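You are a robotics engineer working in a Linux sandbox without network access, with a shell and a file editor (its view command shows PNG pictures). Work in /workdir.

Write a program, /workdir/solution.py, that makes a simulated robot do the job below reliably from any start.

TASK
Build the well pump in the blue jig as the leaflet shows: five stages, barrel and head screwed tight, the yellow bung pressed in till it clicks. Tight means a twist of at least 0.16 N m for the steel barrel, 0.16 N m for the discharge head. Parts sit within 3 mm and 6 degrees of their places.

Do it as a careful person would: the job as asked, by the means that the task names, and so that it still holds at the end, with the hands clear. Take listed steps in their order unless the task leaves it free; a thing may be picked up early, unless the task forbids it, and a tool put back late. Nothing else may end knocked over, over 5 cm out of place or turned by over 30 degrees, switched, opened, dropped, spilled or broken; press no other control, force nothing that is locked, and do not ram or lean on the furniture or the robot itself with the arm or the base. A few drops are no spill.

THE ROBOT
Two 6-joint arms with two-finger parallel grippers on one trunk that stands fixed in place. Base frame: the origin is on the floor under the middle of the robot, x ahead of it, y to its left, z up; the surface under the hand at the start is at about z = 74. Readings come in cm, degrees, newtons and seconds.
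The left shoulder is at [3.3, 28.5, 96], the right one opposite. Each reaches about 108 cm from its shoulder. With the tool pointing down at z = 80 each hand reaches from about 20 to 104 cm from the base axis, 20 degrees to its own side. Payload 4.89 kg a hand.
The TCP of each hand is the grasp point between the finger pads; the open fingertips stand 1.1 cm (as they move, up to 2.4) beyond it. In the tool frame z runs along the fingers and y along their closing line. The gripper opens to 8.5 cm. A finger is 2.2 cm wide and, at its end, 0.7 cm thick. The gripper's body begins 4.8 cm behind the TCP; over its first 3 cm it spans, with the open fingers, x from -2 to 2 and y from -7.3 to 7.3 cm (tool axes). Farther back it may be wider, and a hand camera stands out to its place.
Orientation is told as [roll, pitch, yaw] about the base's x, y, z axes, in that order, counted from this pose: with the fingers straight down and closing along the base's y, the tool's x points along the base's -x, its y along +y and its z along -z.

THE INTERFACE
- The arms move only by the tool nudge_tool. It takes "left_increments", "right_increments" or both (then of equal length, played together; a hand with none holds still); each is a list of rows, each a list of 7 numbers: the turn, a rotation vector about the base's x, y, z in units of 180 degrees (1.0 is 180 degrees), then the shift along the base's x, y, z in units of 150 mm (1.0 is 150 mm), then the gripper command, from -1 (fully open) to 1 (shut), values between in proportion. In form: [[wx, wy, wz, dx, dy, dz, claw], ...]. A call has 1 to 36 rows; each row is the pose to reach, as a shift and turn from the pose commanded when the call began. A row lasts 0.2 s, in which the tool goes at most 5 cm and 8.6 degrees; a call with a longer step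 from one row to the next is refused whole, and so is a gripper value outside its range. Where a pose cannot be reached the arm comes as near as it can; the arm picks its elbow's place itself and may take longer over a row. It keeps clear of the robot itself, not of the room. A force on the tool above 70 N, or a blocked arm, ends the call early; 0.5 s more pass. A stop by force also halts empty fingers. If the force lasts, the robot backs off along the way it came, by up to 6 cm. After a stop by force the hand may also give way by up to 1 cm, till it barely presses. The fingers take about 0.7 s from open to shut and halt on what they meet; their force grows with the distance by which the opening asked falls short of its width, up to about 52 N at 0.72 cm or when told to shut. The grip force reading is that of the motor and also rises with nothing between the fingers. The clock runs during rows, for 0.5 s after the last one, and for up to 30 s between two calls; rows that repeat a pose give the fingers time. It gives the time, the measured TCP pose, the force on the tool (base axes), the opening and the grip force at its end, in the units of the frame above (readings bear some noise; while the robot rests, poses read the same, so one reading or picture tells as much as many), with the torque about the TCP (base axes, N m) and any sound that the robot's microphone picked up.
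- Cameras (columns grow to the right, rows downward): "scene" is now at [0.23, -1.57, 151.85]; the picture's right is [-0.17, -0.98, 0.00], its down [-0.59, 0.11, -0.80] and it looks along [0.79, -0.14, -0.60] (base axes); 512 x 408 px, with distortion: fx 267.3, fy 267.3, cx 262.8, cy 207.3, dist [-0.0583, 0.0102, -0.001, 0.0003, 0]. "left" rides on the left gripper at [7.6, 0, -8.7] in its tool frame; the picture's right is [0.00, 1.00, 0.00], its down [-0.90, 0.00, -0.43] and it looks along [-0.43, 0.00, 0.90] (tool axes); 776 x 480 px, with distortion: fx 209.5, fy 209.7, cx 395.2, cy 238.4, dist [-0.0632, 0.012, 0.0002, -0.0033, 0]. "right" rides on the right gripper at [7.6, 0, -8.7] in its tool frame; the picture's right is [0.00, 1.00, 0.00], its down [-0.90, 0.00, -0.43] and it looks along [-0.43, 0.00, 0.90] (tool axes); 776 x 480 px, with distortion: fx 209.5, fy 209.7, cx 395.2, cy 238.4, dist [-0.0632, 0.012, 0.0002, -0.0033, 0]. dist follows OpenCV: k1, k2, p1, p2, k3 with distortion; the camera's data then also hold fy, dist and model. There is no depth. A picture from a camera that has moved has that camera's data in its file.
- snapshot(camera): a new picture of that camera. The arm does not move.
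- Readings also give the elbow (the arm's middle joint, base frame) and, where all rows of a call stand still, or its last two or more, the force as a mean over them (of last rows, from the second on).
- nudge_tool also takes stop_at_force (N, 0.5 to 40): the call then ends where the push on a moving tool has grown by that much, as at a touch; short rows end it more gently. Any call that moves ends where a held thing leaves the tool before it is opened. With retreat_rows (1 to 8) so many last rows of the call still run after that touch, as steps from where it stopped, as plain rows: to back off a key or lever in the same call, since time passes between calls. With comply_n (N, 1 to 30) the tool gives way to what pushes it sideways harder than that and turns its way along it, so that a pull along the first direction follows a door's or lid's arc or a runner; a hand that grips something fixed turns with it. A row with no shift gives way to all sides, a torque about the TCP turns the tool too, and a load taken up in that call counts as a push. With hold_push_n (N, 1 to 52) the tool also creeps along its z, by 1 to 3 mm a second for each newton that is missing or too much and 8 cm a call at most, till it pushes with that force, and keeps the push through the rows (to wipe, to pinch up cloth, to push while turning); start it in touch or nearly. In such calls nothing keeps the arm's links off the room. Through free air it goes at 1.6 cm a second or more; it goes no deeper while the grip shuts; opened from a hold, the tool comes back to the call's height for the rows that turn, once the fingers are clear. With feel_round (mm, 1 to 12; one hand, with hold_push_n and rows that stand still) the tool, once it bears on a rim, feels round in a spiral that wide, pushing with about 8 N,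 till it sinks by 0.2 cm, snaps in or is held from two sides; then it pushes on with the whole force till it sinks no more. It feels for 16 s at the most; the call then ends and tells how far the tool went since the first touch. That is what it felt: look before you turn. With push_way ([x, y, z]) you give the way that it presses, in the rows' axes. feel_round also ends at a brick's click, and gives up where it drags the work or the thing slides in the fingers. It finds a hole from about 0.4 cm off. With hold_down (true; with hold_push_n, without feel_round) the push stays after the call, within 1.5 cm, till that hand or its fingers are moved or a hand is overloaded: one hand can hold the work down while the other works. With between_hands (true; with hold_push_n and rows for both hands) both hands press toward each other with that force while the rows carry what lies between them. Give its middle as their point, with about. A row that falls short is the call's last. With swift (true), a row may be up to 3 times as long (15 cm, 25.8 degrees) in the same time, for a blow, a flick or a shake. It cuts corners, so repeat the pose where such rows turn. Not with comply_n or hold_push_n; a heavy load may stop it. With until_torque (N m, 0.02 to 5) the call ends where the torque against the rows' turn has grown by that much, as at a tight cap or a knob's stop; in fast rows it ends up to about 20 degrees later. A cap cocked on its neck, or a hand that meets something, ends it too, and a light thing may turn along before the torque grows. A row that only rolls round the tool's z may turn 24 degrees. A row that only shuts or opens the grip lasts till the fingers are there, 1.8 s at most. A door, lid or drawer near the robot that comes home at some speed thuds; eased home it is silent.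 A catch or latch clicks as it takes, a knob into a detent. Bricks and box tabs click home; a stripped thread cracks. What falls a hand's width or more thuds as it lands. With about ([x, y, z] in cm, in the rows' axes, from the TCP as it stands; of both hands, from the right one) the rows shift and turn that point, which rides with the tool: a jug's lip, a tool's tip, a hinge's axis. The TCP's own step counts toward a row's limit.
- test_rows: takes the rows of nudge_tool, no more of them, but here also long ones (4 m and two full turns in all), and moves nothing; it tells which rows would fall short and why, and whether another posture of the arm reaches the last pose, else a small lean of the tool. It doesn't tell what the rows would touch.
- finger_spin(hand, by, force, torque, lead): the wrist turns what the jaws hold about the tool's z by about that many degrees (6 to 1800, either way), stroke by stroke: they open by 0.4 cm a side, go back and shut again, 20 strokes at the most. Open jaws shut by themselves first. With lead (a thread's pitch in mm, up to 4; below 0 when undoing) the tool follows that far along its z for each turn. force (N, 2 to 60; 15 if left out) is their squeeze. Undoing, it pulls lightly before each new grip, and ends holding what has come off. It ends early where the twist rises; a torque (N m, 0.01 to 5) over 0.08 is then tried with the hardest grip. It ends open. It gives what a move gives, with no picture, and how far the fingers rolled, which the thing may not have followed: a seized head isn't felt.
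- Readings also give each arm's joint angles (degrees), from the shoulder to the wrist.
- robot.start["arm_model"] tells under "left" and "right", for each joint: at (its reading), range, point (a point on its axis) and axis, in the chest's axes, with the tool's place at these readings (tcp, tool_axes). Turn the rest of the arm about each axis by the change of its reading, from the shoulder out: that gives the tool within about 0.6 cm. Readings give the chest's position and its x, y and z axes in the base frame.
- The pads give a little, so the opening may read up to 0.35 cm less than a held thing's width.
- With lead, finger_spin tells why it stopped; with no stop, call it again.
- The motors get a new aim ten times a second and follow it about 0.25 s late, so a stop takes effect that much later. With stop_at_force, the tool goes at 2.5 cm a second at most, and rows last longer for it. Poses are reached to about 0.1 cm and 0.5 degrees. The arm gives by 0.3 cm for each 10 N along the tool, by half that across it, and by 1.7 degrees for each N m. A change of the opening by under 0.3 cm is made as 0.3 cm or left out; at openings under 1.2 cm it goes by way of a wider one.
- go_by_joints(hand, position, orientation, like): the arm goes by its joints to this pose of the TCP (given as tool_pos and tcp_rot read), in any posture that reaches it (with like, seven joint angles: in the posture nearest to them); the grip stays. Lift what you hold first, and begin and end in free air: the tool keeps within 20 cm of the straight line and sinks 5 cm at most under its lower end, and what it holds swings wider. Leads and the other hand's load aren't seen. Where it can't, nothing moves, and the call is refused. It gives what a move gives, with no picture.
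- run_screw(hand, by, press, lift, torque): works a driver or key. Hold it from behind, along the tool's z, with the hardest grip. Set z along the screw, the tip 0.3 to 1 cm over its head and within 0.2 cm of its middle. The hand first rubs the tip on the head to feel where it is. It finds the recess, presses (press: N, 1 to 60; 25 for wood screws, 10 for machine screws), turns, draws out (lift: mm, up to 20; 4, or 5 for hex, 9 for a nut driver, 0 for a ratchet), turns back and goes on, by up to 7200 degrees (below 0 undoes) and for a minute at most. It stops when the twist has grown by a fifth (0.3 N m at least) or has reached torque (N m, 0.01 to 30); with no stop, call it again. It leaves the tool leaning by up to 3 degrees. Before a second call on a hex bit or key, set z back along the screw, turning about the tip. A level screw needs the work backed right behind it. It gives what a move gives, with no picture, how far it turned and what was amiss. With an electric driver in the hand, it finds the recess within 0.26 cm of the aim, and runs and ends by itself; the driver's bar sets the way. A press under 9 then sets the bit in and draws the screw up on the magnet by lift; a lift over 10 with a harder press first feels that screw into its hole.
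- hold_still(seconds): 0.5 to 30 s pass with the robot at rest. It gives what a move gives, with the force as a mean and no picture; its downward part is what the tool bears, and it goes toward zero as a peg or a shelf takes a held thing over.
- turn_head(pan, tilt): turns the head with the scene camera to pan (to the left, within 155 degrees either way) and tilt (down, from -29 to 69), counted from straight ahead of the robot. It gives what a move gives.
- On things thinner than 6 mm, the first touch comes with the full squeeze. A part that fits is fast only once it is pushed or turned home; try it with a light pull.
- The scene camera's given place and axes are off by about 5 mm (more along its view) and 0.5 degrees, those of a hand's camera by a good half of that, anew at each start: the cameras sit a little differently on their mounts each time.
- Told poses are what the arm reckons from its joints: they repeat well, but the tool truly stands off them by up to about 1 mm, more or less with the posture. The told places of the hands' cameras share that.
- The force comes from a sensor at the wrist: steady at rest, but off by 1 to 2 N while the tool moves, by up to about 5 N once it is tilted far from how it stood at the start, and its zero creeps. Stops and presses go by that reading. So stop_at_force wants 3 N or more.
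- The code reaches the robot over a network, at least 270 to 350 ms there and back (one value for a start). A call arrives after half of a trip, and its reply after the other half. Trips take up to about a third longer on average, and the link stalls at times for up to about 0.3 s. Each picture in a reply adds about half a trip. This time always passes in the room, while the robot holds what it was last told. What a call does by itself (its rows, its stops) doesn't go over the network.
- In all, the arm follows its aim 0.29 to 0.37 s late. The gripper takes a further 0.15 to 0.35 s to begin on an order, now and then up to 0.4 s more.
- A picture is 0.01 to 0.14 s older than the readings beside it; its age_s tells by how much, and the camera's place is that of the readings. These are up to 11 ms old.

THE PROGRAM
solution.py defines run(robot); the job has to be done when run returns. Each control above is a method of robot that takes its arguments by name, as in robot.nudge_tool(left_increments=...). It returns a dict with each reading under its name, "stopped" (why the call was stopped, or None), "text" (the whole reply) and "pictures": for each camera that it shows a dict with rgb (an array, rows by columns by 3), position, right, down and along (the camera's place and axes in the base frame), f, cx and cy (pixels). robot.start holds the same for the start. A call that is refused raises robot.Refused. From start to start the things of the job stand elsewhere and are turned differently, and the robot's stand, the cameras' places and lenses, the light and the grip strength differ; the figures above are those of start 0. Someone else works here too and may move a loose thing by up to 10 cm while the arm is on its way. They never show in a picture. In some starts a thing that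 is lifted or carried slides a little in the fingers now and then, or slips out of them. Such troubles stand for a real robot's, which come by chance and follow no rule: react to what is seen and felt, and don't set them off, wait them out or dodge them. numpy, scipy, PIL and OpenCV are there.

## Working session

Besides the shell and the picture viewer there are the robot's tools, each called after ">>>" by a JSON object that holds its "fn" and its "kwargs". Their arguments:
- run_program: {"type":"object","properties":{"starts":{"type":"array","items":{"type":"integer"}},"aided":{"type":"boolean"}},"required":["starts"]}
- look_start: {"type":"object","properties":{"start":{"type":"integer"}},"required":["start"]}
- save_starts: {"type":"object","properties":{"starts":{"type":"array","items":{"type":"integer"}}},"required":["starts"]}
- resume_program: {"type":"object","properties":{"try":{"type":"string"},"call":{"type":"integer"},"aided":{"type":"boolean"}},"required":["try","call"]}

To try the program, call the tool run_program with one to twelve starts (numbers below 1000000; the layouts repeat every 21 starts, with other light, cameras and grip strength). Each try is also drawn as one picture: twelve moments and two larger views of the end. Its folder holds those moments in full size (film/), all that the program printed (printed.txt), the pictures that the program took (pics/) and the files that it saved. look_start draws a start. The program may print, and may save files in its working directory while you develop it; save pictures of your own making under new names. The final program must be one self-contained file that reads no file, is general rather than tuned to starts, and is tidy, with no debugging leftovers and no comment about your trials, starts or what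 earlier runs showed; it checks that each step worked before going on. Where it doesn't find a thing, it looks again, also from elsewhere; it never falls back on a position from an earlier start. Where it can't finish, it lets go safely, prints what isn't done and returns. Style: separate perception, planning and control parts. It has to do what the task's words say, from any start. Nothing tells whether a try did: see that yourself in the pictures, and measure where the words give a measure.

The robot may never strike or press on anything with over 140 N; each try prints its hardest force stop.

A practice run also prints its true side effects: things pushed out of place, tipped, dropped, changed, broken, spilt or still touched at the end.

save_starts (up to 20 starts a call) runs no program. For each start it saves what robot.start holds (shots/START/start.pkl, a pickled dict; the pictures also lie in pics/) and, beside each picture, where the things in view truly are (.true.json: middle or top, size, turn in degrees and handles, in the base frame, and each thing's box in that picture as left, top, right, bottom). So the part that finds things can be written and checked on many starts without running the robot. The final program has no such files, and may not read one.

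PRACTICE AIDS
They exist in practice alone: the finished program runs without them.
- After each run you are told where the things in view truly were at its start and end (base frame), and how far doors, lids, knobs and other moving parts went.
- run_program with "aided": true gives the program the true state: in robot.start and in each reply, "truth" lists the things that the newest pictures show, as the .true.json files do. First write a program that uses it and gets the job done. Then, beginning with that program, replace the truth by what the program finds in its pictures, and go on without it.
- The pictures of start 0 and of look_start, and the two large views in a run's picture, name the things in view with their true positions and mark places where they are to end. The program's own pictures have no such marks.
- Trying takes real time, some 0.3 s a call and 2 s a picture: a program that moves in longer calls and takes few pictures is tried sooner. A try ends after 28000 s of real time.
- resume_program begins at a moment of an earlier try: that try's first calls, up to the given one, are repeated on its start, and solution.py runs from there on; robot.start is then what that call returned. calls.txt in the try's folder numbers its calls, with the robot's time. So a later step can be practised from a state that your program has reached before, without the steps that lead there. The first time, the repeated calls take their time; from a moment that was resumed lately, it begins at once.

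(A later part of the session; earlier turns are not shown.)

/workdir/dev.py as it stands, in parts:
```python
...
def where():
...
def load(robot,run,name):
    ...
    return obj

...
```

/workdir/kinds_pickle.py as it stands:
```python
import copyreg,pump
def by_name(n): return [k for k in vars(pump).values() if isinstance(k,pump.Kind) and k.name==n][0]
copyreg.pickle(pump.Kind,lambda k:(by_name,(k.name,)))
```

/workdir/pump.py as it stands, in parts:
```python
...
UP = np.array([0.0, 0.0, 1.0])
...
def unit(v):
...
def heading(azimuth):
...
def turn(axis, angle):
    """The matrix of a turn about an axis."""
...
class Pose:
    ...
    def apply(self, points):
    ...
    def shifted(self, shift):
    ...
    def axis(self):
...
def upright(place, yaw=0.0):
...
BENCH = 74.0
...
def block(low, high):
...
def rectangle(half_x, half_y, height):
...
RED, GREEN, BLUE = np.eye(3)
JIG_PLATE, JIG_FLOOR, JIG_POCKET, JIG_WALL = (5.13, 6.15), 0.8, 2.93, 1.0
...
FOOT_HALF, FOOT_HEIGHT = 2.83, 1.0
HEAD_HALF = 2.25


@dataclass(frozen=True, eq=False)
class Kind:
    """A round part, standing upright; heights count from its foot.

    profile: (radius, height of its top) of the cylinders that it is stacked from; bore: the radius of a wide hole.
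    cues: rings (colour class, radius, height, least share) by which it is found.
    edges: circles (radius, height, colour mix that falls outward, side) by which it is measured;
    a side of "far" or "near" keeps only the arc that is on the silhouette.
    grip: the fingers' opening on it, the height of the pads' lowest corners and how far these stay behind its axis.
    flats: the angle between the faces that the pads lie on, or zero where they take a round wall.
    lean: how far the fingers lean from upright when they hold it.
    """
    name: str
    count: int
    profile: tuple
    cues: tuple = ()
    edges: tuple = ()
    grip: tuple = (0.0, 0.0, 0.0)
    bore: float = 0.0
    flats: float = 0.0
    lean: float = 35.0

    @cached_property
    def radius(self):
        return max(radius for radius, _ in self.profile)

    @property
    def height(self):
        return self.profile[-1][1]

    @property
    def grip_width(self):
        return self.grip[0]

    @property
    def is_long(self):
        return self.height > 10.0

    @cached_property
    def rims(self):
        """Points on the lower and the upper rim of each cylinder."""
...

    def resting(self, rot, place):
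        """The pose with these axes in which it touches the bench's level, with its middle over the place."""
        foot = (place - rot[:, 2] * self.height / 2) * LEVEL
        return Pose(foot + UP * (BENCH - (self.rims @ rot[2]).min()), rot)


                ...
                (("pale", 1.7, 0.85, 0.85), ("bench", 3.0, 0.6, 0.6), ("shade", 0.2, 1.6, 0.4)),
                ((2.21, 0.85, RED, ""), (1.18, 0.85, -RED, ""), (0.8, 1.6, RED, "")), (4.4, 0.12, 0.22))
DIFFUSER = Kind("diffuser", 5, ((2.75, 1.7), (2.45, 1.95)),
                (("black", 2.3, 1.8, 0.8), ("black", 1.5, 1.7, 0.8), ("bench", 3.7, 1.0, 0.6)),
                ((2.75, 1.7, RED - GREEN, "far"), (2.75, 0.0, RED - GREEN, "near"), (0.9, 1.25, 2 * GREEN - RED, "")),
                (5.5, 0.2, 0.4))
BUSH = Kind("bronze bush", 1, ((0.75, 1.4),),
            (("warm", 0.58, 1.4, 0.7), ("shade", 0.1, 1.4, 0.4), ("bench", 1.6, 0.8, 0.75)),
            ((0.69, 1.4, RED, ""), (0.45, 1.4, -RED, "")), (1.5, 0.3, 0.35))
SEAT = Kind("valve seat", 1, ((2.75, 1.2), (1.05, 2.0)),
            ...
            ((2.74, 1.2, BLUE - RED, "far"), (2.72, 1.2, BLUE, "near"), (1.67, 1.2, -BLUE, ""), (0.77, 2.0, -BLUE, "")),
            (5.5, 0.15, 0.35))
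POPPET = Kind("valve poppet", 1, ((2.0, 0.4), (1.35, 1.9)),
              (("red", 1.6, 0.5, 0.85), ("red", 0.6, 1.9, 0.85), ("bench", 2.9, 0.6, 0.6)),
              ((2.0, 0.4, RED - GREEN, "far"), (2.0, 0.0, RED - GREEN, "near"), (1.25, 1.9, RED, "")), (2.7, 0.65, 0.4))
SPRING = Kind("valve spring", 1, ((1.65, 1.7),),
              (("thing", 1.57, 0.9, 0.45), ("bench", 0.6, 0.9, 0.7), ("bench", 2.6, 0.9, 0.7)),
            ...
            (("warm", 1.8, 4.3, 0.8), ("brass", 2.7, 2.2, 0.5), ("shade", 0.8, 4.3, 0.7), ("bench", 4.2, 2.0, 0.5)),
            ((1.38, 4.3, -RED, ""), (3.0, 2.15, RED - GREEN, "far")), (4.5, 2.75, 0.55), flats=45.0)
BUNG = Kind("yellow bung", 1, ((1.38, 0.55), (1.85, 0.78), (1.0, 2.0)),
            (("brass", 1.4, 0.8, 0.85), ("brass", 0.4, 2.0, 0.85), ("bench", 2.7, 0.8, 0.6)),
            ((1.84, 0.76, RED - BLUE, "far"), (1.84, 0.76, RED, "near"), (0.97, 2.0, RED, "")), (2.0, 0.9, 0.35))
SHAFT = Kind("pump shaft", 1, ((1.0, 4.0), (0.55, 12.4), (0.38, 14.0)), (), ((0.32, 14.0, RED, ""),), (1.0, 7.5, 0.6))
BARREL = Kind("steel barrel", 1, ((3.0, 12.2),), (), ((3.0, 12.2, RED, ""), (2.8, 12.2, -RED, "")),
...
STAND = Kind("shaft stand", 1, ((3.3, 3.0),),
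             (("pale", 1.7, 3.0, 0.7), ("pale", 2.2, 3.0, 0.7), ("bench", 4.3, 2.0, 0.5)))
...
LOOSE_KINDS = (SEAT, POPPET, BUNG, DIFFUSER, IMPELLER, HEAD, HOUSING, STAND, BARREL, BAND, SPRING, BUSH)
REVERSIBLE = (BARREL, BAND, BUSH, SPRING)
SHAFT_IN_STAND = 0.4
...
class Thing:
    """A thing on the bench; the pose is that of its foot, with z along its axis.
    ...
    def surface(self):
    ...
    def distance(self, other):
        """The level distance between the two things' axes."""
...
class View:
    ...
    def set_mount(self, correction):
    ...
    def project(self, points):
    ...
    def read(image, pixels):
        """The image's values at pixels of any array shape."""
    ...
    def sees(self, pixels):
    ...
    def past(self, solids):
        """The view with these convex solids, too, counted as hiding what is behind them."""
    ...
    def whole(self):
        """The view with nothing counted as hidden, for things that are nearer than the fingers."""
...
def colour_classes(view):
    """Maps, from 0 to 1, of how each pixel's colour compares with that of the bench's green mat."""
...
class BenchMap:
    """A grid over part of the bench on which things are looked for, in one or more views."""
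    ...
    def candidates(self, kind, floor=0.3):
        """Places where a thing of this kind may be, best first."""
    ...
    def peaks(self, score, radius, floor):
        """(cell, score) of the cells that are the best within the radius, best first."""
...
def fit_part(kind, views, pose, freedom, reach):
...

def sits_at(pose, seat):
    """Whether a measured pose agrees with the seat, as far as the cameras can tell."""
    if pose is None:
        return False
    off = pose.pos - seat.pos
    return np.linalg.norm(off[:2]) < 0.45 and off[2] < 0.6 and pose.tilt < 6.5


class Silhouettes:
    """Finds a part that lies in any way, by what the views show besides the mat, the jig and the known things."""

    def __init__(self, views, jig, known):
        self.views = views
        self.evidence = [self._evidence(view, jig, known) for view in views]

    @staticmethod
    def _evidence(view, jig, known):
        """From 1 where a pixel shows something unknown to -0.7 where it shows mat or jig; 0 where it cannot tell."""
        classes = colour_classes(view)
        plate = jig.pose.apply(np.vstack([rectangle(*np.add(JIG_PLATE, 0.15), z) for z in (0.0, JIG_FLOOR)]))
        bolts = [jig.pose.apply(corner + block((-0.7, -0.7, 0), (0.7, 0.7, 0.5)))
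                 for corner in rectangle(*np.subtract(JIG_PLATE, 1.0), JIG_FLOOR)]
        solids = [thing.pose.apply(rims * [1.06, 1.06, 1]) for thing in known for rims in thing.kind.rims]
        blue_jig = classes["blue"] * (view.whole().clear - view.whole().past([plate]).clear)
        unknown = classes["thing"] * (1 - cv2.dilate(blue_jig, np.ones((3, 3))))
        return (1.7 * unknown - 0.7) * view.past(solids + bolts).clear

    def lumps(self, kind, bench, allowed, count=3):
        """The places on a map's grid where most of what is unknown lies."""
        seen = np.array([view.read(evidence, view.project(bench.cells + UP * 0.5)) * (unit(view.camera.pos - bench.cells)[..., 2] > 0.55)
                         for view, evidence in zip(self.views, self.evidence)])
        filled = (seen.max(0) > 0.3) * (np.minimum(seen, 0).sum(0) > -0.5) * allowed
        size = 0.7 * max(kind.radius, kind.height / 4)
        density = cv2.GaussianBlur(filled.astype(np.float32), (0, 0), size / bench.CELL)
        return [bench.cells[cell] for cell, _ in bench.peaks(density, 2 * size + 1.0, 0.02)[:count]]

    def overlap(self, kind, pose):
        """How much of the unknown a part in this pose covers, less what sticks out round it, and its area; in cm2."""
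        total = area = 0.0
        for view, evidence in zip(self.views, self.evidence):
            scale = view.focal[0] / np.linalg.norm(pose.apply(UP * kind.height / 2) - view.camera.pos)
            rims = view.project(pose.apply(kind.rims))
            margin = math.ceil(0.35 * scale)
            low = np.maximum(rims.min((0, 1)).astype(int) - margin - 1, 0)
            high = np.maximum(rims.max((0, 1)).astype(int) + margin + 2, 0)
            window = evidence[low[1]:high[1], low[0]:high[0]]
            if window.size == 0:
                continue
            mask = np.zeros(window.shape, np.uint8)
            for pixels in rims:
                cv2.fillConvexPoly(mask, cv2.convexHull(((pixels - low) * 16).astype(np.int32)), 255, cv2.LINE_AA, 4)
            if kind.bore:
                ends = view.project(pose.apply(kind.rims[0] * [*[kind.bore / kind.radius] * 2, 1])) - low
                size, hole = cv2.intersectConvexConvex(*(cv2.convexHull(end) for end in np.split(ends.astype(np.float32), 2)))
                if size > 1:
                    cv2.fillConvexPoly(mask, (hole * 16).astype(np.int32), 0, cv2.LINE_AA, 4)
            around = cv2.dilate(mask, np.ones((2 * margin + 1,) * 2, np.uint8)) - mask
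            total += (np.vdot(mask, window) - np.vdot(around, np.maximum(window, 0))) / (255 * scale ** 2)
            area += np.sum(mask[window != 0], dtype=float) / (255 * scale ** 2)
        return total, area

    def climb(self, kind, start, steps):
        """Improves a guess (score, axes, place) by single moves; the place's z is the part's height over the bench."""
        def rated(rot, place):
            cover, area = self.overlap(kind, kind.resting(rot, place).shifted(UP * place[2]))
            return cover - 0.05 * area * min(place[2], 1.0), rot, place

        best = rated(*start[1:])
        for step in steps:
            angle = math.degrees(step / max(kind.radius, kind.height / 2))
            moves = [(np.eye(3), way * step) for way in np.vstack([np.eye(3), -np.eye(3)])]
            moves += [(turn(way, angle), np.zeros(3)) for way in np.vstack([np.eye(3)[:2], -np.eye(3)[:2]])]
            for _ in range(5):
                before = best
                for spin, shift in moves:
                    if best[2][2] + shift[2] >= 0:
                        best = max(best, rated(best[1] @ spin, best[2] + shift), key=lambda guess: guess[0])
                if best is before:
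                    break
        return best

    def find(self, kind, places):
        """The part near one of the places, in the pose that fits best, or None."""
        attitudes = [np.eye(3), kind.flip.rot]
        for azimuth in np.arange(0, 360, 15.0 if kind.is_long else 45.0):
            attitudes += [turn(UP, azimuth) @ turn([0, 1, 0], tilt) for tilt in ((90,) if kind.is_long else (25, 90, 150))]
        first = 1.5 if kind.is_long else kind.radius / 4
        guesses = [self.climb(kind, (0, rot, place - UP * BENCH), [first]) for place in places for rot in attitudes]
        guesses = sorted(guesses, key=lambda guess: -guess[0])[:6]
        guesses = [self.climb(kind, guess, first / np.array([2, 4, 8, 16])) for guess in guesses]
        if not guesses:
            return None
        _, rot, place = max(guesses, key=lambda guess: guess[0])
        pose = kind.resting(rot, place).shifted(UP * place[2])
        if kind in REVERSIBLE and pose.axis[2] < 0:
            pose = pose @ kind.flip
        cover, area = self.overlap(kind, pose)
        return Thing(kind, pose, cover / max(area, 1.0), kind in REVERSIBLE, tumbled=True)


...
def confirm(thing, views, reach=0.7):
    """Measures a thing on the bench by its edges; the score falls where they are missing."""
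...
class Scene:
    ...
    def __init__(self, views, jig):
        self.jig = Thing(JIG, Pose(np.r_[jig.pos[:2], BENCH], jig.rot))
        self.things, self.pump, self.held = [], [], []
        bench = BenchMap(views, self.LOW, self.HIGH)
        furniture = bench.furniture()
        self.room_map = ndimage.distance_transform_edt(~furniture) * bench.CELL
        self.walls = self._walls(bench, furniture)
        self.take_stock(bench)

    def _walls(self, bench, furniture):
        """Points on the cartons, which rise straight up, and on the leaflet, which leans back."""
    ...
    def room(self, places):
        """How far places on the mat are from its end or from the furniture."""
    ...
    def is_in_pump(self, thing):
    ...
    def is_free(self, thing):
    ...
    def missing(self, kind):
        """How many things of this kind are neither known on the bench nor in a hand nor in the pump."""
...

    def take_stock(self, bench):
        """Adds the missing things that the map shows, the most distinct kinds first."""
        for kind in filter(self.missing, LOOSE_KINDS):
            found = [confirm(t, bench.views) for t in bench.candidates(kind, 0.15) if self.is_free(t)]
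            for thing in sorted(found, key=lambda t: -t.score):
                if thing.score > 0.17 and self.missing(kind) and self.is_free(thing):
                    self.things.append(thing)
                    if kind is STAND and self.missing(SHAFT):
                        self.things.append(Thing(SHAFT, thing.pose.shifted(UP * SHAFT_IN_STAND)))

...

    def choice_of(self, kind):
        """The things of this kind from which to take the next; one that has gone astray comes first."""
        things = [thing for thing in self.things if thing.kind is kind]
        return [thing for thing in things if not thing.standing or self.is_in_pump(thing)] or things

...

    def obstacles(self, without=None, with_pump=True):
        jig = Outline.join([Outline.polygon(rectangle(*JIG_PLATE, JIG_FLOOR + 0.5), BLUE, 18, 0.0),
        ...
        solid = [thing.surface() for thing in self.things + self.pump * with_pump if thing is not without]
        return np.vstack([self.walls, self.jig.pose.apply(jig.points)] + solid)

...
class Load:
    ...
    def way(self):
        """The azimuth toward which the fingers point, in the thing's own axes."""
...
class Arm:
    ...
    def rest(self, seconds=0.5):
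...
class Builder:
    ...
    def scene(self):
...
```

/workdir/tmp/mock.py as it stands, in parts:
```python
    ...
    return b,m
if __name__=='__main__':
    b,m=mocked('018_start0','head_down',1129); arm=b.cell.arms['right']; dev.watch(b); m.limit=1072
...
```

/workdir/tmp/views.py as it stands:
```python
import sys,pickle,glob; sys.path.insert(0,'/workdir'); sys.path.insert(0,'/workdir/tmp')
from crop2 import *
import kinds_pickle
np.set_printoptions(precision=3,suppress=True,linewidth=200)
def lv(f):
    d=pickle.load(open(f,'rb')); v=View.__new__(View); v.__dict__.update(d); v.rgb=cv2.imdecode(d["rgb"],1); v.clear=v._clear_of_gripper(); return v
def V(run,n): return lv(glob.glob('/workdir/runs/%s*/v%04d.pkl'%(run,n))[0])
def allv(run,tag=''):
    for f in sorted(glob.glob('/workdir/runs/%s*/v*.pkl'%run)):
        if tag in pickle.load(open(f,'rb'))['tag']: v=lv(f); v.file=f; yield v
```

View /workdir/tmp/a.png

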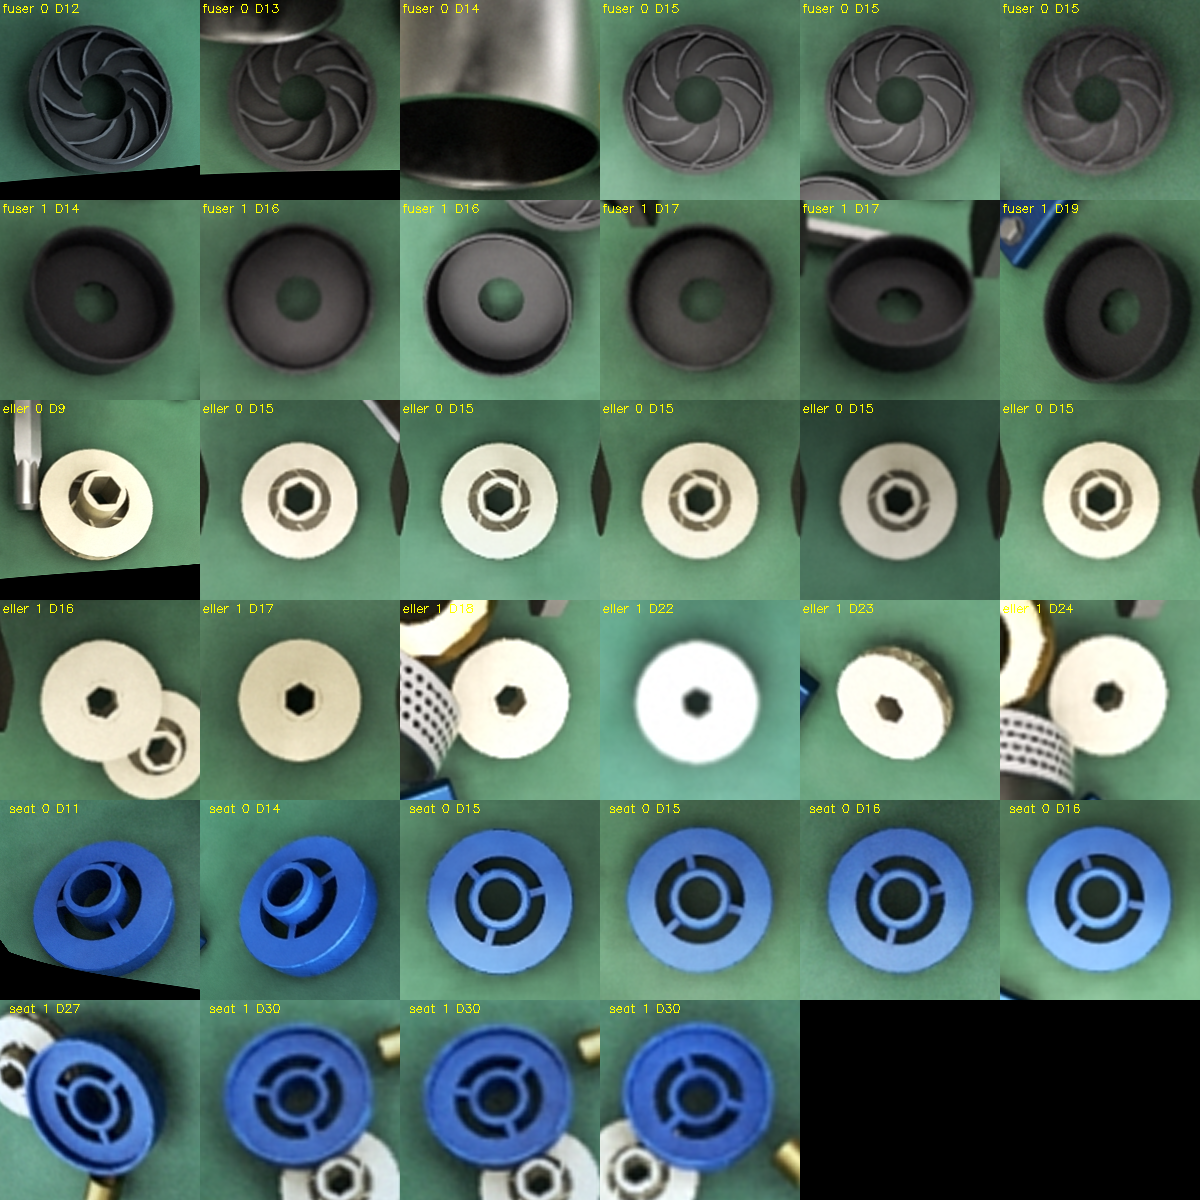

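```bash
cd /workdir; cat > tmp/t47.py <<'P'
import sys; sys.path.insert(0,'/workdir/tmp')
from views import *
out=pickle.load(open('tmp/updown.pkl','rb')); rng=np.random.default_rng(0)
K={k.name:k for k in LOOSE_KINDS}
def vanes(v,pose):
    angles=np.arange(0,360,3.); res=[]
    lev=np.log(8+v.read(v.rgb,v.project(pose.apply(np.array([heading(angles)*r+UP*1.75 for r in np.arange(1.3,2.15,0.1)]))))[...,0])
    return np.abs(np.fft.rfft(lev,axis=1)).mean(0)/len(angles)
for key in sorted(out):
    kind=K[key[0]]; L=[e for e in out[key] if e[2]<(26 if key!=('valve seat',True) else 40)]; L=[L[i] for i in rng.permutation(len(L))[:60]]; S=[];H=[]
    for f,c,D in L:
        v=lv(f)
        if v.sees(v.project(c+heading(np.arange(0,360,30.))*kind.radius)).mean()<0.95: continue
        pose,s=fit_part(kind,[v],upright(c*LEVEL+UP*74),[1,1,0,0,0,0],0.7); S.append(s)
        if kind is DIFFUSER: H.append(vanes(v,pose))
    print(key,len(S),np.percentile(S,[0,5,25,50,75,95,100]).round(2) if S else '')
    if H:
        H=np.array(H); print(np.median(H,0)[:20].round(3)); print(np.percentile(H[:,8]/H[:,[6,7,9,10]].mean(1),[0,5,25,50,75,95,100]).round(2),np.percentile(H[:,8],[0,5,25,50,75,95,100]).round(3))
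P
python3 tmp/t47.py
```

```text
('diffuser', False) 35 [0.26 0.3  0.44 0.58 0.63 0.66 0.67]
[4.078 0.062 0.076 0.017 0.01  0.009 0.035 0.082 0.034 0.099 0.028 0.01  0.009 0.01  0.017 0.059 0.019 0.062 0.017 0.008]
[0.19 0.31 0.44 0.67 2.09 4.24 5.03] [0.014 0.018 0.029 0.034 0.045 0.077 0.095]
('diffuser', True) 17 [0.34 0.34 0.51 0.51 0.56 0.62 0.63]
[4.151 0.244 0.062 0.02  0.02  0.014 0.009 0.007 0.006 0.005 0.004 0.004 0.004 0.004 0.003 0.003 0.002 0.003 0.002 0.002]
[0.59 0.69 0.78 0.89 1.04 1.59 1.92] [0.001 0.002 0.003 0.006 0.009 0.018 0.021]
('discharge head', False) 3 [0.97 0.97 0.98 0.98 0.98 0.99 0.99]
('impeller', False) 33 [0.69 0.74 0.78 0.83 0.99 1.   1.  ]
('impeller', True) 6 [0.22 0.25 0.35 0.4  0.41 0.42 0.42]
('suction housing', False) 46 [0.09 0.62 0.75 0.86 0.91 0.98 1.  ]
('valve poppet', False) 38 [0.   0.   0.67 0.88 1.   1.   1.  ]
('valve seat', False) 38 [0.58 0.7  0.92 0.97 1.   1.   1.  ]
('valve seat', True) 4 [0.4  0.41 0.48 0.52 0.54 0.55 0.55]
```

```bash
cd /workdir; cat >> tmp/t47.py <<'P'
        print('vanes',np.percentile(H[:,[7,9,15,17]].mean(1),[0,5,25,50,75,95,100]).round(3))
P
sed -i 's/\[:60\]/[:200]/' tmp/t47.py; python3 tmp/t47.py | grep -v "^\["; grep -n "" runs/020_start44/log.txt | sed -n '/SEARCH 470/,/SEARCH 506/p' | cut -c1-230 | head -60
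```

```text
('diffuser', False) 111 [0.11 0.33 0.45 0.58 0.63 0.66 0.67]
vanes [0.008 0.01  0.017 0.069 0.097 0.135 0.16 ]
('diffuser', True) 17 [0.34 0.34 0.51 0.51 0.56 0.62 0.63]
vanes [0.001 0.002 0.002 0.005 0.006 0.012 0.014]
('discharge head', False) 3 [0.97 0.97 0.98 0.98 0.98 0.99 0.99]
('impeller', False) 123 [0.2  0.73 0.78 0.82 1.   1.   1.  ]
('impeller', True) 6 [0.22 0.25 0.35 0.4  0.41 0.42 0.42]
('suction housing', False) 71 [0.09 0.6  0.73 0.84 0.93 0.98 1.  ]
('valve poppet', False) 38 [0.   0.   0.67 0.88 1.   1.   1.  ]
('valve seat', False) 38 [0.58 0.7  0.92 0.97 1.   1.   1.  ]
('valve seat', True) 4 [0.4  0.41 0.48 0.52 0.54 0.55 0.55]
472:SEARCH 470 steel barrel 2s [('steel barrel', array([ 80.5 , -23.92,  77.02]), 90, 141, np.float64(0.76), True)] []
473:TRACE 17 470 True [('steel barrel', array([ 80.5 , -23.92,  77.02]), 90, 141, np.float64(0.76), True)] []
474:471 t884 r grip/travel/go n9 tcp [ 79.95 -23.43  86.09] az -40 off [-0.03  0.07  0.09] F [-0.7  0.4 -0.2] T [-0.06 -0.12 -0.02] gap 8.47 0.0 
475:472 t885 r grip/travel/go n1 tcp [ 80.05 -23.43  83.32] az -40 off [0.07 0.07 0.04] F [-0.6  0.7 -0.1] T [-0.1  -0.1  -0.01] gap 8.47 0.1 
476:474 LOOK r bring_out/take/grip/sight F [-0.6  0.4  0. ] T [-0.07 -0.1   0.  ] gap 8.47
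477:475 t888 r take/grip/move n1 tcp [ 79.94 -23.53  83.27] az -39 off [-0.04 -0.03 -0.01] F [-1.1  0.8 -0.2] T [-0.12 -0.14 -0.01] gap 8.47 0.0 
478:476 t892 r bring_out/take/grip/feel n15 tcp [ 79.95 -23.49  78.19] az -39 off [-0.03  0.01  0.57] F [-0.6  0.6  0.2] T [-0.07 -0.09 -0.03] gap 8.47 0.0 STOP row 15 
479:477 t893 r bring_out/take/grip/set_gap n1 tcp [ 79.97 -23.48  78.2 ] az -39 off [0.02 0.01 0.01] F [-0.3  0.7  0. ] T [-0.1  -0.08 -0.04] gap 8.47 0.0 
480:478 t895 r take/grip/move n3 tcp [ 80.02 -23.57  83.3 ] az -40 off [ 0.04 -0.07  0.02] F [-0.9  0.5 -0.3] T [-0.07 -0.14  0.  ] gap 8.47 0.1 
481:479 t896 r look_at/travel/go n2 tcp [ 79.95 -23.55  90.99] az -40 off [-0.03 -0.05 -0.01] F [-0.7  0.7 -0.2] T [-0.09 -0.12 -0.03] gap 8.47 0.1 
482:480 t900 r take/look_at/go n15 tcp [ 74.65 -27.87  90.99] az 34 off [-0.02 -0.07 -0.01] F [-1.1  1.   0.6] T [-0.19 -0.1  -0.11] gap 8.47 0.1 
483:482 LOOK r bring_out/take/look_at F [-0.9  1.   0.6] T [-0.19 -0.09 -0.09] gap 8.47
484:483 t904 r take/look_at/go n5 tcp [ 77.92 -30.44  91.04] az 68 off [-0.02  0.    0.04] F [-1.1  0.8  0.8] T [-0.21 -0.12 -0.11] gap 8.47 0.1 
485:485 LOOK r bring_out/take/look_at F [-1.1  0.5  0.7] T [-0.17 -0.12 -0.1 ] gap 8.47
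486:486 t908 r take/look_at/go n5 tcp [ 82.2  -30.68  90.99] az 105 off [ 0.05  0.05 -0.01] F [-1.6  0.   0.8] T [-0.09 -0.22 -0.15] gap 8.47 0.1 
487:488 LOOK r bring_out/take/look_at F [-1.4  0.1  0.8] T [-0.12 -0.18 -0.13] gap 8.47
488:SEARCH 488 steel barrel 2s [('steel barrel', array([ 78.35, -21.05,  77.  ]), 90, 140, np.float64(0.85), True)] []
489:489 t917 r grip/travel/go n11 tcp [ 77.87 -20.42  90.02] az -54 off [-0.02 -0.05  0.02] F [-0.7  0.6 -0.4] T [-0.09 -0.12  0.  ] gap 8.47 0.1 
490:490 t918 r grip/travel/go n3 tcp [ 77.88 -20.4   83.95] az -55 off [-0.01 -0.03 -0.  ] F [-1.3  0.8  0.1] T [-0.08 -0.15  0.04] gap 8.47 0.0 
491:492 LOOK r bring_out/take/grip/sight F [-1.2  0.7  0.2] T [-0.06 -0.14  0.05] gap 8.47
492:493 t921 r take/grip/move n1 tcp [ 77.9  -20.39  83.97] az -55 off [ 0.01 -0.02  0.02] F [-1.4  0.6 -0.1] T [-0.06 -0.2   0.05] gap 8.47 0.0 
493:494 t925 r bring_out/take/grip/feel n15 tcp [ 77.92 -20.41  78.56] az -55 off [ 0.03 -0.04  0.45] F [-1.3  0.8  0. ] T [-0.08 -0.19  0.05] gap 8.47 0.0 STOP row 15 
494:495 t927 r bring_out/take/grip/set_gap n1 tcp [ 77.91 -20.4   78.57] az -55 off [-0.01  0.01  0.01] F [-0.9  0.8 -0.1] T [-0.11 -0.16  0.02] gap 8.47 0.0 
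495:496 t928 r take/grip/move n3 tcp [ 77.86 -20.31  83.97] az -55 off [-0.03  0.06  0.02] F [-1.1  0.7 -0.5] T [-0.11 -0.16  0.03] gap 8.47 0.1 
496:497 t930 r look_at/travel/go n2 tcp [ 77.87 -20.32  91.06] az -55 off [-0.02  0.05  0.06] F [-1.5  0.8 -0.6] T [-0.13 -0.22  0.03] gap 8.47 0.2 
497:498 t934 r take/look_at/go n17 tcp [ 72.63 -25.18  90.99] az 37 off [-0.06 -0.   -0.01] F [-1.   0.5  0.2] T [-0.11 -0.1  -0.09] gap 8.47 0.0 
498:500 LOOK r bring_out/take/look_at F [-1.1  0.4  0.3] T [-0.1  -0.11 -0.09] gap 8.47
499:501 t938 r take/look_at/go n5 tcp [ 76.16 -27.61  91.06] az 71 off [0.08 0.06 0.06] F [-1.6  0.5  0.6] T [-0.16 -0.18 -0.13] gap 8.47 0.0 
500:503 LOOK r bring_out/take/look_at F [-1.7  0.4  0.6] T [-0.14 -0.18 -0.13] gap 8.47
501:504 t942 r take/look_at/go n5 tcp [ 80.21 -27.79  91.06] az 106 off [-0.08 -0.02  0.06] F [-1.8  0.2  0.5] T [-0.11 -0.24 -0.14] gap 8.47 0.1 
502:506 LOOK r bring_out/take/look_at F [-1.7  0.5  0.5] T [-0.15 -0.23 -0.12] gap 8.47
503:SEARCH 506 steel barrel 2s [('steel barrel', array([ 78.5, -21.3,  77. ]), 90, 140, np.float64(0.87), True)] []
```

```bash
cd /workdir; python3 - <<'P'
p='src/b_shapes.py'; s=open(p).read()
s=s.replace('''    lean: how far the fingers lean from upright when they hold it.
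    """''','''    lean: how far the fingers lean from upright when they hold it. colour: its colour class.
    """''')
s=s.replace('''    lean: float = 35.0

''','''    lean: float = 35.0
    colour: str = "steel"

''')
s=s.replace('''    def resting(self, rot, place):''','''    @cached_property
    def rests(self):
        """The tilts at which it can lie by itself."""
        section = self.rims[:, [0, 10, 20, 30]][..., [0, 2]].reshape(-1, 2)
        normals = ConvexHull(section).equations[:, :2]
        lengths = [np.ptp(section[section @ n > np.max(section @ n) - 1e-6] @ [n[1], -n[0]]) for n in normals]
        return sorted({round(math.degrees(math.acos(-n[1]))) for n, length in zip(normals, lengths) if length > 0.9})

    def resting(self, rot, place):''')
s=s.replace('''(0.9, 1.25, 2 * GREEN - RED, "")),
                (5.5, 0.2, 0.4))''','''(0.9, 1.25, 2 * GREEN - RED, "")),
                (5.5, 0.2, 0.4), colour="black")''')
s=s.replace("(1.5, 0.3, 0.35))","(1.5, 0.3, 0.35), colour=\"warm\")")
s=s.replace("            (5.5, 0.15, 0.35))","            (5.5, 0.15, 0.35), colour=\"blue\")")
s=s.replace('''(1.25, 1.9, RED, "")), (2.7, 0.65, 0.4))''','''(1.25, 1.9, RED, "")),
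              (2.7, 0.65, 0.4), colour="red")''')
s=s.replace("(4.5, 2.75, 0.55), flats=45.0)","(4.5, 2.75, 0.55), flats=45.0, colour=\"warm\")")
s=s.replace('''(0.97, 2.0, RED, "")), (2.0, 0.9, 0.35))''','''(0.97, 2.0, RED, "")),
            (2.0, 0.9, 0.35), colour="brass")''')
open(p,'w').write(s)
P
./build.sh; python3 -c "
from pump import *
for k in LOOSE_KINDS+(SHAFT,): print(k.name,k.rests)"
cat > tmp/t48.py <<'P'
import sys; sys.path.insert(0,'/workdir/tmp')
from views import *
import collections
# share of each colour class within the silhouettes of the known things
S=collections.defaultdict(list)
for run in ['020_start4%d'%i for i in range(2,10)]+['020_start50','020_start51']:
    n,b=pickle.load(open('/workdir/runs/%s/state_b0.pkl'%run,'rb'))
    for v in list(allv(run,'look_round'))[::2]:
        v.set_mount(b.cell.arms[v.hand].mount); c=colour_classes(v)
        for t in b.scene.things:
            to=v.camera.pos-t.middle
            if np.linalg.norm(to)>36 or unit(to)[2]<0.6: continue
            m=(v.whole().clear-v.whole().past([t.pose.apply(r) for r in t.kind.rims]).clear)
            m=cv2.erode(m,np.ones((7,7)))*v.clear
            if m.sum()>15: S[t.kind.name].append([(c[k]*m).sum()/m.sum() for k in c])
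print(' '*16,list(c))
for k,v in S.items(): print('%-16s'%k,len(v),np.median(v,0).round(2),np.percentile(v,10,axis=0).round(2),np.percentile(v,90,axis=0).round(2),sep='\n    ')
P
python3 tmp/t48.py
```

```text
valve seat [0, 90, 155, 180]
valve poppet [0, 113, 180]
yellow bung [0, 125, 180]
diffuser [0, 90, 180]
impeller [0, 152, 180]
discharge head [0, 77, 90, 107, 180]
suction housing [0, 103, 180]
shaft stand [0, 90, 180]
steel barrel [0, 90, 180]
strainer band [0, 90, 180]
valve spring [0, 90, 180]
bronze bush [0, 90, 180]
pump shaft [0, 90, 93, 96]
                 ['thing', 'bench', 'warm', 'grey', 'pale', 'black', 'shade', 'blue', 'red', 'brass']
valve poppet    
    24
    [1.   0.   0.   0.   0.   0.   1.   0.   1.   0.01]
    [1.   0.   0.   0.   0.   0.   0.99 0.   0.99 0.  ]
    [1.   0.   0.01 0.   0.   0.01 1.   0.   1.   0.01]
valve seat      
    35
    [1.  0.  0.  0.  0.  0.  0.8 1.  0.  0. ]
    [0.99 0.   0.   0.   0.   0.   0.6  0.96 0.   0.  ]
    [1.   0.01 0.   0.   0.   0.   0.86 1.   0.   0.  ]
impeller        
    119
    [1.   0.   0.96 0.93 0.84 0.05 0.14 0.   0.   0.04]
    [1.   0.   0.93 0.88 0.74 0.03 0.09 0.   0.   0.01]
    [1.   0.   0.99 0.97 0.89 0.1  0.23 0.   0.   0.1 ]
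suction housing 
    51
    [0.84 0.16 0.68 0.64 0.49 0.19 0.47 0.   0.   0.  ]
    [0.78 0.11 0.58 0.53 0.06 0.08 0.28 0.   0.   0.  ]
    [0.89 0.22 0.79 0.78 0.7  0.26 0.84 0.   0.   0.  ]
shaft stand     
    21
    [0.78 0.22 0.75 0.72 0.49 0.07 0.43 0.   0.   0.03]
    [0.76 0.19 0.72 0.64 0.38 0.04 0.35 0.   0.   0.02]
    [0.81 0.24 0.8  0.76 0.57 0.14 0.5  0.   0.   0.07]
pump shaft      
    18
    [0.55 0.45 0.51 0.48 0.24 0.04 0.69 0.   0.   0.03]
    [0.5  0.33 0.45 0.42 0.21 0.02 0.63 0.   0.   0.02]
    [0.67 0.5  0.58 0.52 0.26 0.1  0.74 0.01 0.   0.05]
bronze bush     
    29
    [1.   0.   0.59 0.07 0.04 0.37 0.65 0.   0.   0.72]
    [0.96 0.   0.35 0.01 0.   0.24 0.39 0.   0.   0.13]
    [1.   0.04 0.78 0.74 0.55 0.44 0.95 0.   0.01 0.89]
discharge head  
    50
    [0.99 0.01 0.61 0.11 0.11 0.39 0.57 0.   0.   0.72]
    [0.92 0.   0.47 0.   0.   0.23 0.42 0.   0.   0.39]
    [1.   0.08 0.77 0.47 0.42 0.5  0.82 0.   0.01 0.9 ]
diffuser        
    107
    [0.89 0.11 0.04 0.01 0.   0.85 1.   0.   0.   0.  ]
    [0.81 0.04 0.   0.   0.   0.74 1.   0.   0.   0.  ]
    [0.96 0.19 0.21 0.06 0.   0.92 1.   0.   0.   0.  ]
steel barrel    
    22
    [0.83 0.17 0.71 0.64 0.42 0.18 0.54 0.   0.   0.  ]
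    [0.68 0.07 0.62 0.53 0.26 0.08 0.35 0.   0.   0.  ]
    [0.93 0.32 0.83 0.8  0.61 0.33 0.7  0.   0.   0.01]
strainer band   
    39
    [0.28 0.72 0.2  0.18 0.1  0.06 0.87 0.   0.   0.  ]
    [0.23 0.64 0.15 0.14 0.08 0.03 0.8  0.   0.   0.  ]
    [0.36 0.77 0.27 0.25 0.16 0.11 0.9  0.   0.   0.  ]
yellow bung     
    14
    [1.   0.   1.   0.   0.   0.   0.02 0.   0.   1.  ]
    [1.   0.   0.97 0.   0.   0.   0.   0.   0.   1.  ]
    [1.   0.   1.   0.   0.   0.08 0.16 0.   0.03 1.  ]
valve spring    
    14
    [0.65 0.35 0.55 0.5  0.19 0.08 0.72 0.   0.   0.  ]
    [0.43 0.22 0.38 0.36 0.12 0.02 0.64 0.   0.   0.  ]
    [0.78 0.57 0.66 0.6  0.26 0.15 0.81 0.   0.   0.  ]
```

```bash
cd /workdir; python3 - <<'P'
p='src/b_shapes.py'; s=open(p).read()
s=s.replace("colour: its colour class.","colours: the colour classes that it shows.")
s=s.replace('colour: str = "steel"','colours: tuple = ("grey", "black")')
s=s.replace('colour="black"','colours=("black",)').replace('colour="blue"','colours=("blue",)').replace('colour="red"','colours=("red",)').replace('colour="brass"','colours=("brass",)').replace('colour="warm"','colours=BRONZE')
s=s.replace("HEAD_HALF = 2.25\n",'HEAD_HALF = 2.25\nBRONZE = ("brass", "grey", "black")\n')
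s=s.replace('''(0.8, 1.6, RED, "")), (4.4, 0.12, 0.22))''','''(0.8, 1.6, RED, "")),
                (4.4, 0.12, 0.22), colours=("grey",))''')
s=s.replace('''        return sorted({round(math.degrees(math.acos(-n[1]))) for n, length in zip(normals, lengths) if length > 0.9})''','''        return sorted({round(math.degrees(math.acos(-n[1]))) for n, length in zip(normals, lengths)
                       if length > 0.35 * self.height})''')
open(p,'w').write(s)

open('src/c3b_shadow.py','w').write('''class Silhouettes:
    """Finds a part that lies in any way, by what the views show of its colours besides the known things."""

    def __init__(self, kind, views, scene):
        self.kind, self.views = kind, views
        self.evidence = [self._evidence(view, scene) for view in views]
        self.supports = scene.obstacles(with_walls=False)

    def _evidence(self, view, scene):
        """From 1 where a pixel may show the part to -0.7 where it shows mat or jig; 0 where it cannot tell."""
        def covered(solids):
            return whole.clear - whole.past(solids).clear

        def bodies(things):
            return [thing.pose.apply(rims * [1.06, 1.06, 1]) for thing in things for rims in thing.kind.rims]

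        classes, whole, jig, known = colour_classes(view), view.whole(), scene.jig.pose, scene.things + scene.pump
        plate = [jig.apply(np.vstack([rectangle(*np.add(JIG_PLATE, 0.15), z) for z in (0.0, JIG_FLOOR)]))]
        bolts = [jig.apply(corner + block((-0.7, -0.7, 0), (0.7, 0.7, 0.5)))
                 for corner in rectangle(*np.subtract(JIG_PLATE, 1.0), JIG_FLOOR)]
        alike = bodies(thing for thing in known if set(thing.kind.colours) & set(self.kind.colours))
        ground = np.maximum(classes["bench"], cv2.dilate(classes["blue"] * covered(plate), np.ones((3, 3))))
        own = np.minimum(sum(classes[name] for name in self.kind.colours), 1 - ground)
        on_mat = np.zeros(whole.clear.shape, np.uint8)
        cv2.fillPoly(on_mat, [view.project(scene.mat).round().astype(np.int32)], 1)
        hidden = covered(alike + bolts + plate * ("blue" in self.kind.colours))
        return (own - 0.7 * ground * (1 - covered(bodies(known)))) * (1 - hidden) * view.clear * on_mat

    def lumps(self, bench, count=3):
        """The places on a map's grid where the most evidence lies."""
        seen = np.array([view.read(evidence, view.project(bench.cells + UP * 0.8))
                         * (unit(view.camera.pos - bench.cells)[..., 2] > 0.55)
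                         for view, evidence in zip(self.views, self.evidence)])
        filled = (seen.max(0) > 0.3) * (np.minimum(seen, 0).sum(0) > -0.5)
        size = 0.7 * max(self.kind.radius, self.kind.height / 4)
        density = cv2.GaussianBlur(filled.astype(np.float32), (0, 0), size / bench.CELL)
        return [bench.cells[cell] for cell, _ in bench.peaks(density, 2 * size + 1.0, 0.02)[:count]]

    def overlap(self, pose):
        """How much evidence the part covers in this pose, less what sticks out round it, and its area; in cm2."""
        kind, total, area = self.kind, 0.0, 0.0
        for view, evidence in zip(self.views, self.evidence):
            scale = view.focal[0] / np.linalg.norm(pose.apply(UP * kind.height / 2) - view.camera.pos)
            rims = view.project(pose.apply(kind.rims))
            margin = math.ceil(0.35 * scale)
            low = np.maximum(rims.min((0, 1)).astype(int) - margin - 1, 0)
            high = np.maximum(rims.max((0, 1)).astype(int) + margin + 2, 0)
            window = evidence[low[1]:high[1], low[0]:high[0]]
            if window.size == 0:
                continue
            mask = np.zeros(window.shape, np.uint8)
            for pixels in rims:
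                cv2.fillConvexPoly(mask, cv2.convexHull(((pixels - low) * 16).astype(np.int32)), 255, cv2.LINE_AA, 4)
            if kind.bore:
                ends = view.project(pose.apply(kind.rims[0] * [*[kind.bore / kind.radius] * 2, 1])) - low
                size, hole = cv2.intersectConvexConvex(*map(cv2.convexHull, np.split(ends.astype(np.float32), 2)))
                if size > 1:
                    cv2.fillConvexPoly(mask, (hole * 16).astype(np.int32), 0, cv2.LINE_AA, 4)
            around = cv2.dilate(mask, np.ones((2 * margin + 1,) * 2, np.uint8)) - mask
            total += (np.vdot(mask, window) - np.vdot(around, np.maximum(window, 0))) / (255 * scale ** 2)
            area += np.sum(mask * np.where(window == 0, 0.4, 1.0)) / (255 * scale ** 2)
        return total, area

    def climb(self, pose, steps, propped):
        """Improves a pose by single moves; only a propped part may tilt and rise. Returns (merit, pose)."""
        def rated(rot, place, rise):
            cover, area = self.overlap(kind.resting(rot, place).shifted(UP * rise))
            return cover - 0.03 * area * min(rise, 1.0), rot, place, rise

        kind = self.kind
        middle = pose.apply(UP * kind.height / 2)
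        best = rated(pose.rot, middle, max(pose.apply(kind.rims)[..., 2].min() - BENCH, 0.0))
        ways = np.vstack([np.eye(3), -np.eye(3)])
        for step in steps:
            angle = math.degrees(step / max(kind.radius, kind.height / 2))
            moves = [(np.eye(3), way * step) for way in ways if propped or not way[2]]
            moves += [(turn(way, angle), np.zeros(3)) for way in ways if propped or way[2]]
            for _ in range(5):
                before = best
                for spin, shift in moves:
                    _, rot, place, rise = best
                    if 0 <= rise + shift[2] <= self.support_near(place):
                        best = max(best, rated(spin @ rot, place + shift, rise + shift[2]), key=lambda guess: guess[0])
                if best is before:
                    break
        return best[0], kind.resting(best[1], best[2]).shifted(UP * best[3])

    def support_near(self, place):
        """How high over the bench the things reach on which a part at that place could rest."""
        near = np.linalg.norm((self.supports - place)[:, :2], axis=1) < max(self.kind.radius, self.kind.height / 2) + 0.3
        return self.supports[near, 2].max(initial=BENCH) - BENCH

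    def best_fit(self, starts, propped):
        first = 1.5 if self.kind.is_long else self.kind.radius / 4
        guesses = sorted((self.climb(pose, [first], propped) for pose in starts), key=lambda guess: -guess[0])
        return max((self.climb(pose, first / np.array([2, 4, 8, 16]), propped) for _, pose in guesses[:6]),
                   key=lambda guess: guess[0])

    def find(self, places):
        """The part near one of the places, in the pose that fits best: lying by itself, or else propped on something."""
        def attitudes(tilts):
            azimuths = np.arange(0, 360, 15.0 if kind.is_long else 45.0)
            return [turn(UP, a) @ turn([0, 1, 0], tilt) for tilt in tilts for a in (azimuths if tilt % 180 else [0.0])]

        kind = self.kind
        merit, pose = self.best_fit([kind.resting(rot, p) for p in places for rot in attitudes(kind.rests)], False)
        middle = pose.apply(UP * kind.height / 2)
        support = self.support_near(middle)
        if support:
            starts = [kind.resting(rot, middle) for rot in attitudes([] if kind.is_long else [25, 60, 155])]
            propped = self.best_fit(starts + [pose, pose.shifted(UP * min(support, 2.0))], True)
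            pose = propped[1] if propped[0] > 1.04 * merit else pose
        if kind in REVERSIBLE and pose.axis[2] < 0:
            pose = pose @ kind.flip
        cover, area = self.overlap(pose)
        return Thing(kind, pose, cover / max(area, 1.0), kind in REVERSIBLE, tumbled=True)
''')

p='src/c3_fit.py'; s=open(p).read()
s=s.replace('''def sits_at(pose, seat):''','''def vane_contrast(view, pose):
    """How strongly the brightness ripples round the top of a diffuser; its underside is smooth."""
    rings = np.array([heading(np.arange(0, 360, 3.0)) * radius + UP * 1.75 for radius in np.arange(1.3, 2.15, 0.1)])
    levels = np.log(8 + view.read(view.rgb, view.project(pose.apply(rings)))[..., 0])
    return np.abs(np.fft.rfft(levels))[:, [7, 9, 15, 17]].mean() / levels.shape[1]


def shows_top(kind, views, pose):
    """Whether a part that lies flat, in about this pose, has its top up."""
    pose, support = fit_part(kind, views, pose, [1, 1, 0.3, 5, 5, 0], 0.7)
    if kind is DIFFUSER:
        return np.median([vane_contrast(view, pose) for view in views]) > 0.012
    return support > 0.6


def sits_at(pose, seat):''')
open(p,'w').write(s)

p='src/c4_scene.py'; s=open(p).read()
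s=s.replace('''        self.walls = self._walls(bench, furniture)
''','''        self.walls = self._walls(bench, furniture)
        rims = cv2.findContours((self.room_map > 0.8).astype(np.uint8), cv2.RETR_EXTERNAL, cv2.CHAIN_APPROX_NONE)[0]
        self.mat = bench.cells[tuple(max(rims, key=cv2.contourArea)[:, 0, ::-1].T)]
''')
a=s.index("    def take_stock("); b=s.index("    def choice_of(")
s=s[:a]+'''    def take_stock(self, bench, kinds=LOOSE_KINDS, least=0.17):
        """Adds the missing things that the map shows standing, the most distinct kinds first."""
        for kind in filter(self.missing, kinds):
            found = [confirm(t, bench.views) for t in bench.candidates(kind, 0.15) if self.is_free(t)]
            for thing in sorted(found, key=lambda t: -t.score):
                if thing.score > least and self.missing(kind) and self.is_free(thing):
                    self.things.append(thing)
                    if kind is STAND and self.missing(SHAFT):
                        self.things.append(Thing(SHAFT, thing.pose.shifted(UP * SHAFT_IN_STAND)))

    def review(self, views, place):
        """Forgets the things near a place where the views show bare mat instead; notes those that have shifted."""
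        bare = [colour_classes(view)["bench"] * view.clear for view in views]
        for thing in [t for t in self.things if np.linalg.norm((t.middle - place)[:2]) < 20 and not self.is_in_pump(t)]:
            share = np.mean([view.read(mat, view.project(thing.surface())).mean() for view, mat in zip(views, bare)])
            seen = confirm(replace(thing, score=1.0), views, 1.0)
            if share > 0.7 and (seen.score < 0.3 or thing.tumbled):
                self.things.remove(thing)
            elif seen.score > 0.7 and np.linalg.norm(seen.middle - thing.middle) > 0.4:
                thing.pose = seen.pose

    def update(self, view, target):
        """Measures the target anew and forgets what has gone; then looks near by for what is missing."""
        if target.tumbled or self.is_in_pump(target):
            return
        seen = confirm(replace(target, score=1.0), [view], 1.0)
        if seen.score > 0.5:
            target.pose = seen.pose
        else:
            self.things = [t for t in self.things if not (t is target or (target.kind is SHAFT and t.distance(target) < 2))]
        self.review([view], target.middle)
        if any(map(self.missing, LOOSE_KINDS)):
            self.take_stock(BenchMap([view], target.middle[:2] - 20, target.middle[:2] + 20))

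    def search(self, kind, views, place):
        """Adds the missing thing of this kind that the views show round a place, however it lies. Returns it, or None."""
        bench, before = BenchMap(views, place[:2] - 20, place[:2] + 20), list(self.things)
        self.review(views, place)
        self.take_stock(bench, least=0.5)
        found = next((thing for thing in self.things if thing.kind is kind and thing not in before), None)
        if found is None:
            silhouettes = Silhouettes(kind, views, self)
            places = silhouettes.lumps(bench)
            found = silhouettes.find(places) if places else None
            if found is None or found.score < 0.35 or self.room(found.middle) < 0.5:
                return None
            self.things.append(found)
        if kind not in REVERSIBLE and not kind.is_long and abs(found.pose.axis[2]) > 0.98:
            face_up = found.pose if found.pose.axis[2] > 0 else found.pose @ kind.flip
            found.pose = face_up if shows_top(kind, views, face_up) else face_up @ kind.flip
            found.tumbled |= found.pose.axis[2] < 0
        return found

'''+s[b:]
s=s.replace('''    def obstacles(self, without=None, with_pump=True):''','''    def obstacles(self, without=None, with_pump=True, with_walls=True):''')
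s=s.replace('''np.vstack([self.walls, self.jig.pose.apply(jig.points)] + solid)''','''np.vstack([self.walls] * with_walls + [self.jig.pose.apply(jig.points)] + solid)''')
open(p,'w').write(s)
P
./build.sh; python3 -c "
from pump import *
for k in LOOSE_KINDS+(SHAFT,): print(k.name,k.rests)"
cat > tmp/t49.py <<'P'
import sys,time; sys.path.insert(0,'/workdir/tmp')
from views import *
import pump
W={'suction housing':'housing','strainer band':'band','pump shaft':'pump shaft','valve seat':'seat'}
def case(f):
    s,kind,place,n,k,truth=pickle.load(open(f,'rb')); run=f.split('/')[1]
    fs=[g for g in sorted(glob.glob('runs/%s/v*.pkl'%run)) if int(g[-8:-4])<=n][-k:]; views=[lv(g) for g in fs]
    if not hasattr(s,'mat'):
        rims=cv2.findContours((s.room_map>0.8).astype(np.uint8),cv2.RETR_EXTERNAL,cv2.CHAIN_APPROX_NONE)[0]
        c=max(rims,key=cv2.contourArea)[:,0,::-1]; s.mat=np.c_[c*0.3+s.LOW,np.full(len(c),74.)]
    T={}
    for v in views:
        for t in v.truth or []: T[t['name'],tuple(np.round(t['centre']))]=t
    mine=[t for t in T.values() if kind.name in t['name'] or kind.name.split()[-1] in t['name'].split() and 'stand' not in t['name']]
    known=[t for t in s.things+s.pump if t.kind is kind]
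    mine=[t for t in mine if all(np.linalg.norm(k.middle-t['centre'])>1.5 for k in known)]
    # how wrong the known things are
    wrong=0
    for t in T.values():
        if np.linalg.norm((np.array(t['centre'])-place)[:2])<20 and t not in mine and 'jig' not in t['name'] and all(np.linalg.norm(k.middle-t['centre'])>1.0 for k in s.things+s.pump): wrong+=1
    return s,kind,place,views,mine,wrong
if __name__=='__main__':
    fs=sorted(glob.glob('runs/020_*/search_*.pkl'),key=lambda f:(f.split('/')[1],int(f.split('_')[-1][:-4])))[int(sys.argv[1])::int(sys.argv[2])]
    for f in fs:
        s,kind,place,views,mine,wrong=case(f); t0=time.time()
        th=s.search(kind,views,place)
        mine=sorted(mine,key=lambda t:np.linalg.norm(np.array(t['centre'])-(th.middle if th else place)))
        tr=mine[0] if mine else None
        err=np.linalg.norm(th.middle-tr['centre']) if th and tr else -1
        print(f[14:-4].replace('/search',''),'%-8s'%kind.name[-8:],'w%d'%wrong,'%.0fs'%(time.time()-t0),'est',(th.middle.round(1),round(th.pose.tilt),round(float(th.score),2),'T' if th.tumbled else 'S') if th else None,'true',(tr['centre'],tr['tilt'],'d%.0f'%np.linalg.norm((tr['centre']-place)[:2])) if tr else None,'err %.1f'%err,flush=True)
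P
(OMP_NUM_THREADS=1 python3 tmp/t49.py 0 2 > tmp/s0.txt 2>&1 & OMP_NUM_THREADS=1 python3 tmp/t49.py 1 2 > tmp/s1.txt 2>&1; wait); cat tmp/s0.txt tmp/s1.txt | wc -l; tail -3 tmp/s0.txt
```

```text
valve seat [0, 90, 155, 180]
valve poppet [0, 113, 180]
yellow bung [0, 49, 125, 180]
diffuser [0, 90, 180]
impeller [0, 90, 152, 180]
discharge head [0, 107, 180]
suction housing [0, 103, 180]
shaft stand [0, 90, 180]
steel barrel [0, 90, 180]
strainer band [0, 90, 180]
valve spring [0, 90, 180]
bronze bush [0, 90, 180]
pump shaft [93]
218
51_455 impeller w1 0s est (array([83.1, 17.1, 74.8]), 0, 0.96, 'S') true ([83.1, 17.0, 74.8], 0, 'd12') err 0.1
51_525 lve seat w0 0s est (array([ 97.9, -17.2,  75. ]), 0, 0.99, 'S') true ([97.9, -17.1, 75.0], 0, 'd7') err 0.1
51_653 mp shaft w2 1s est (array([85. , 13.9, 77.6]), 117, 0.36, 'T') true ([49.9, 20.1, 0.8], 93, 'd38') err 84.7
```

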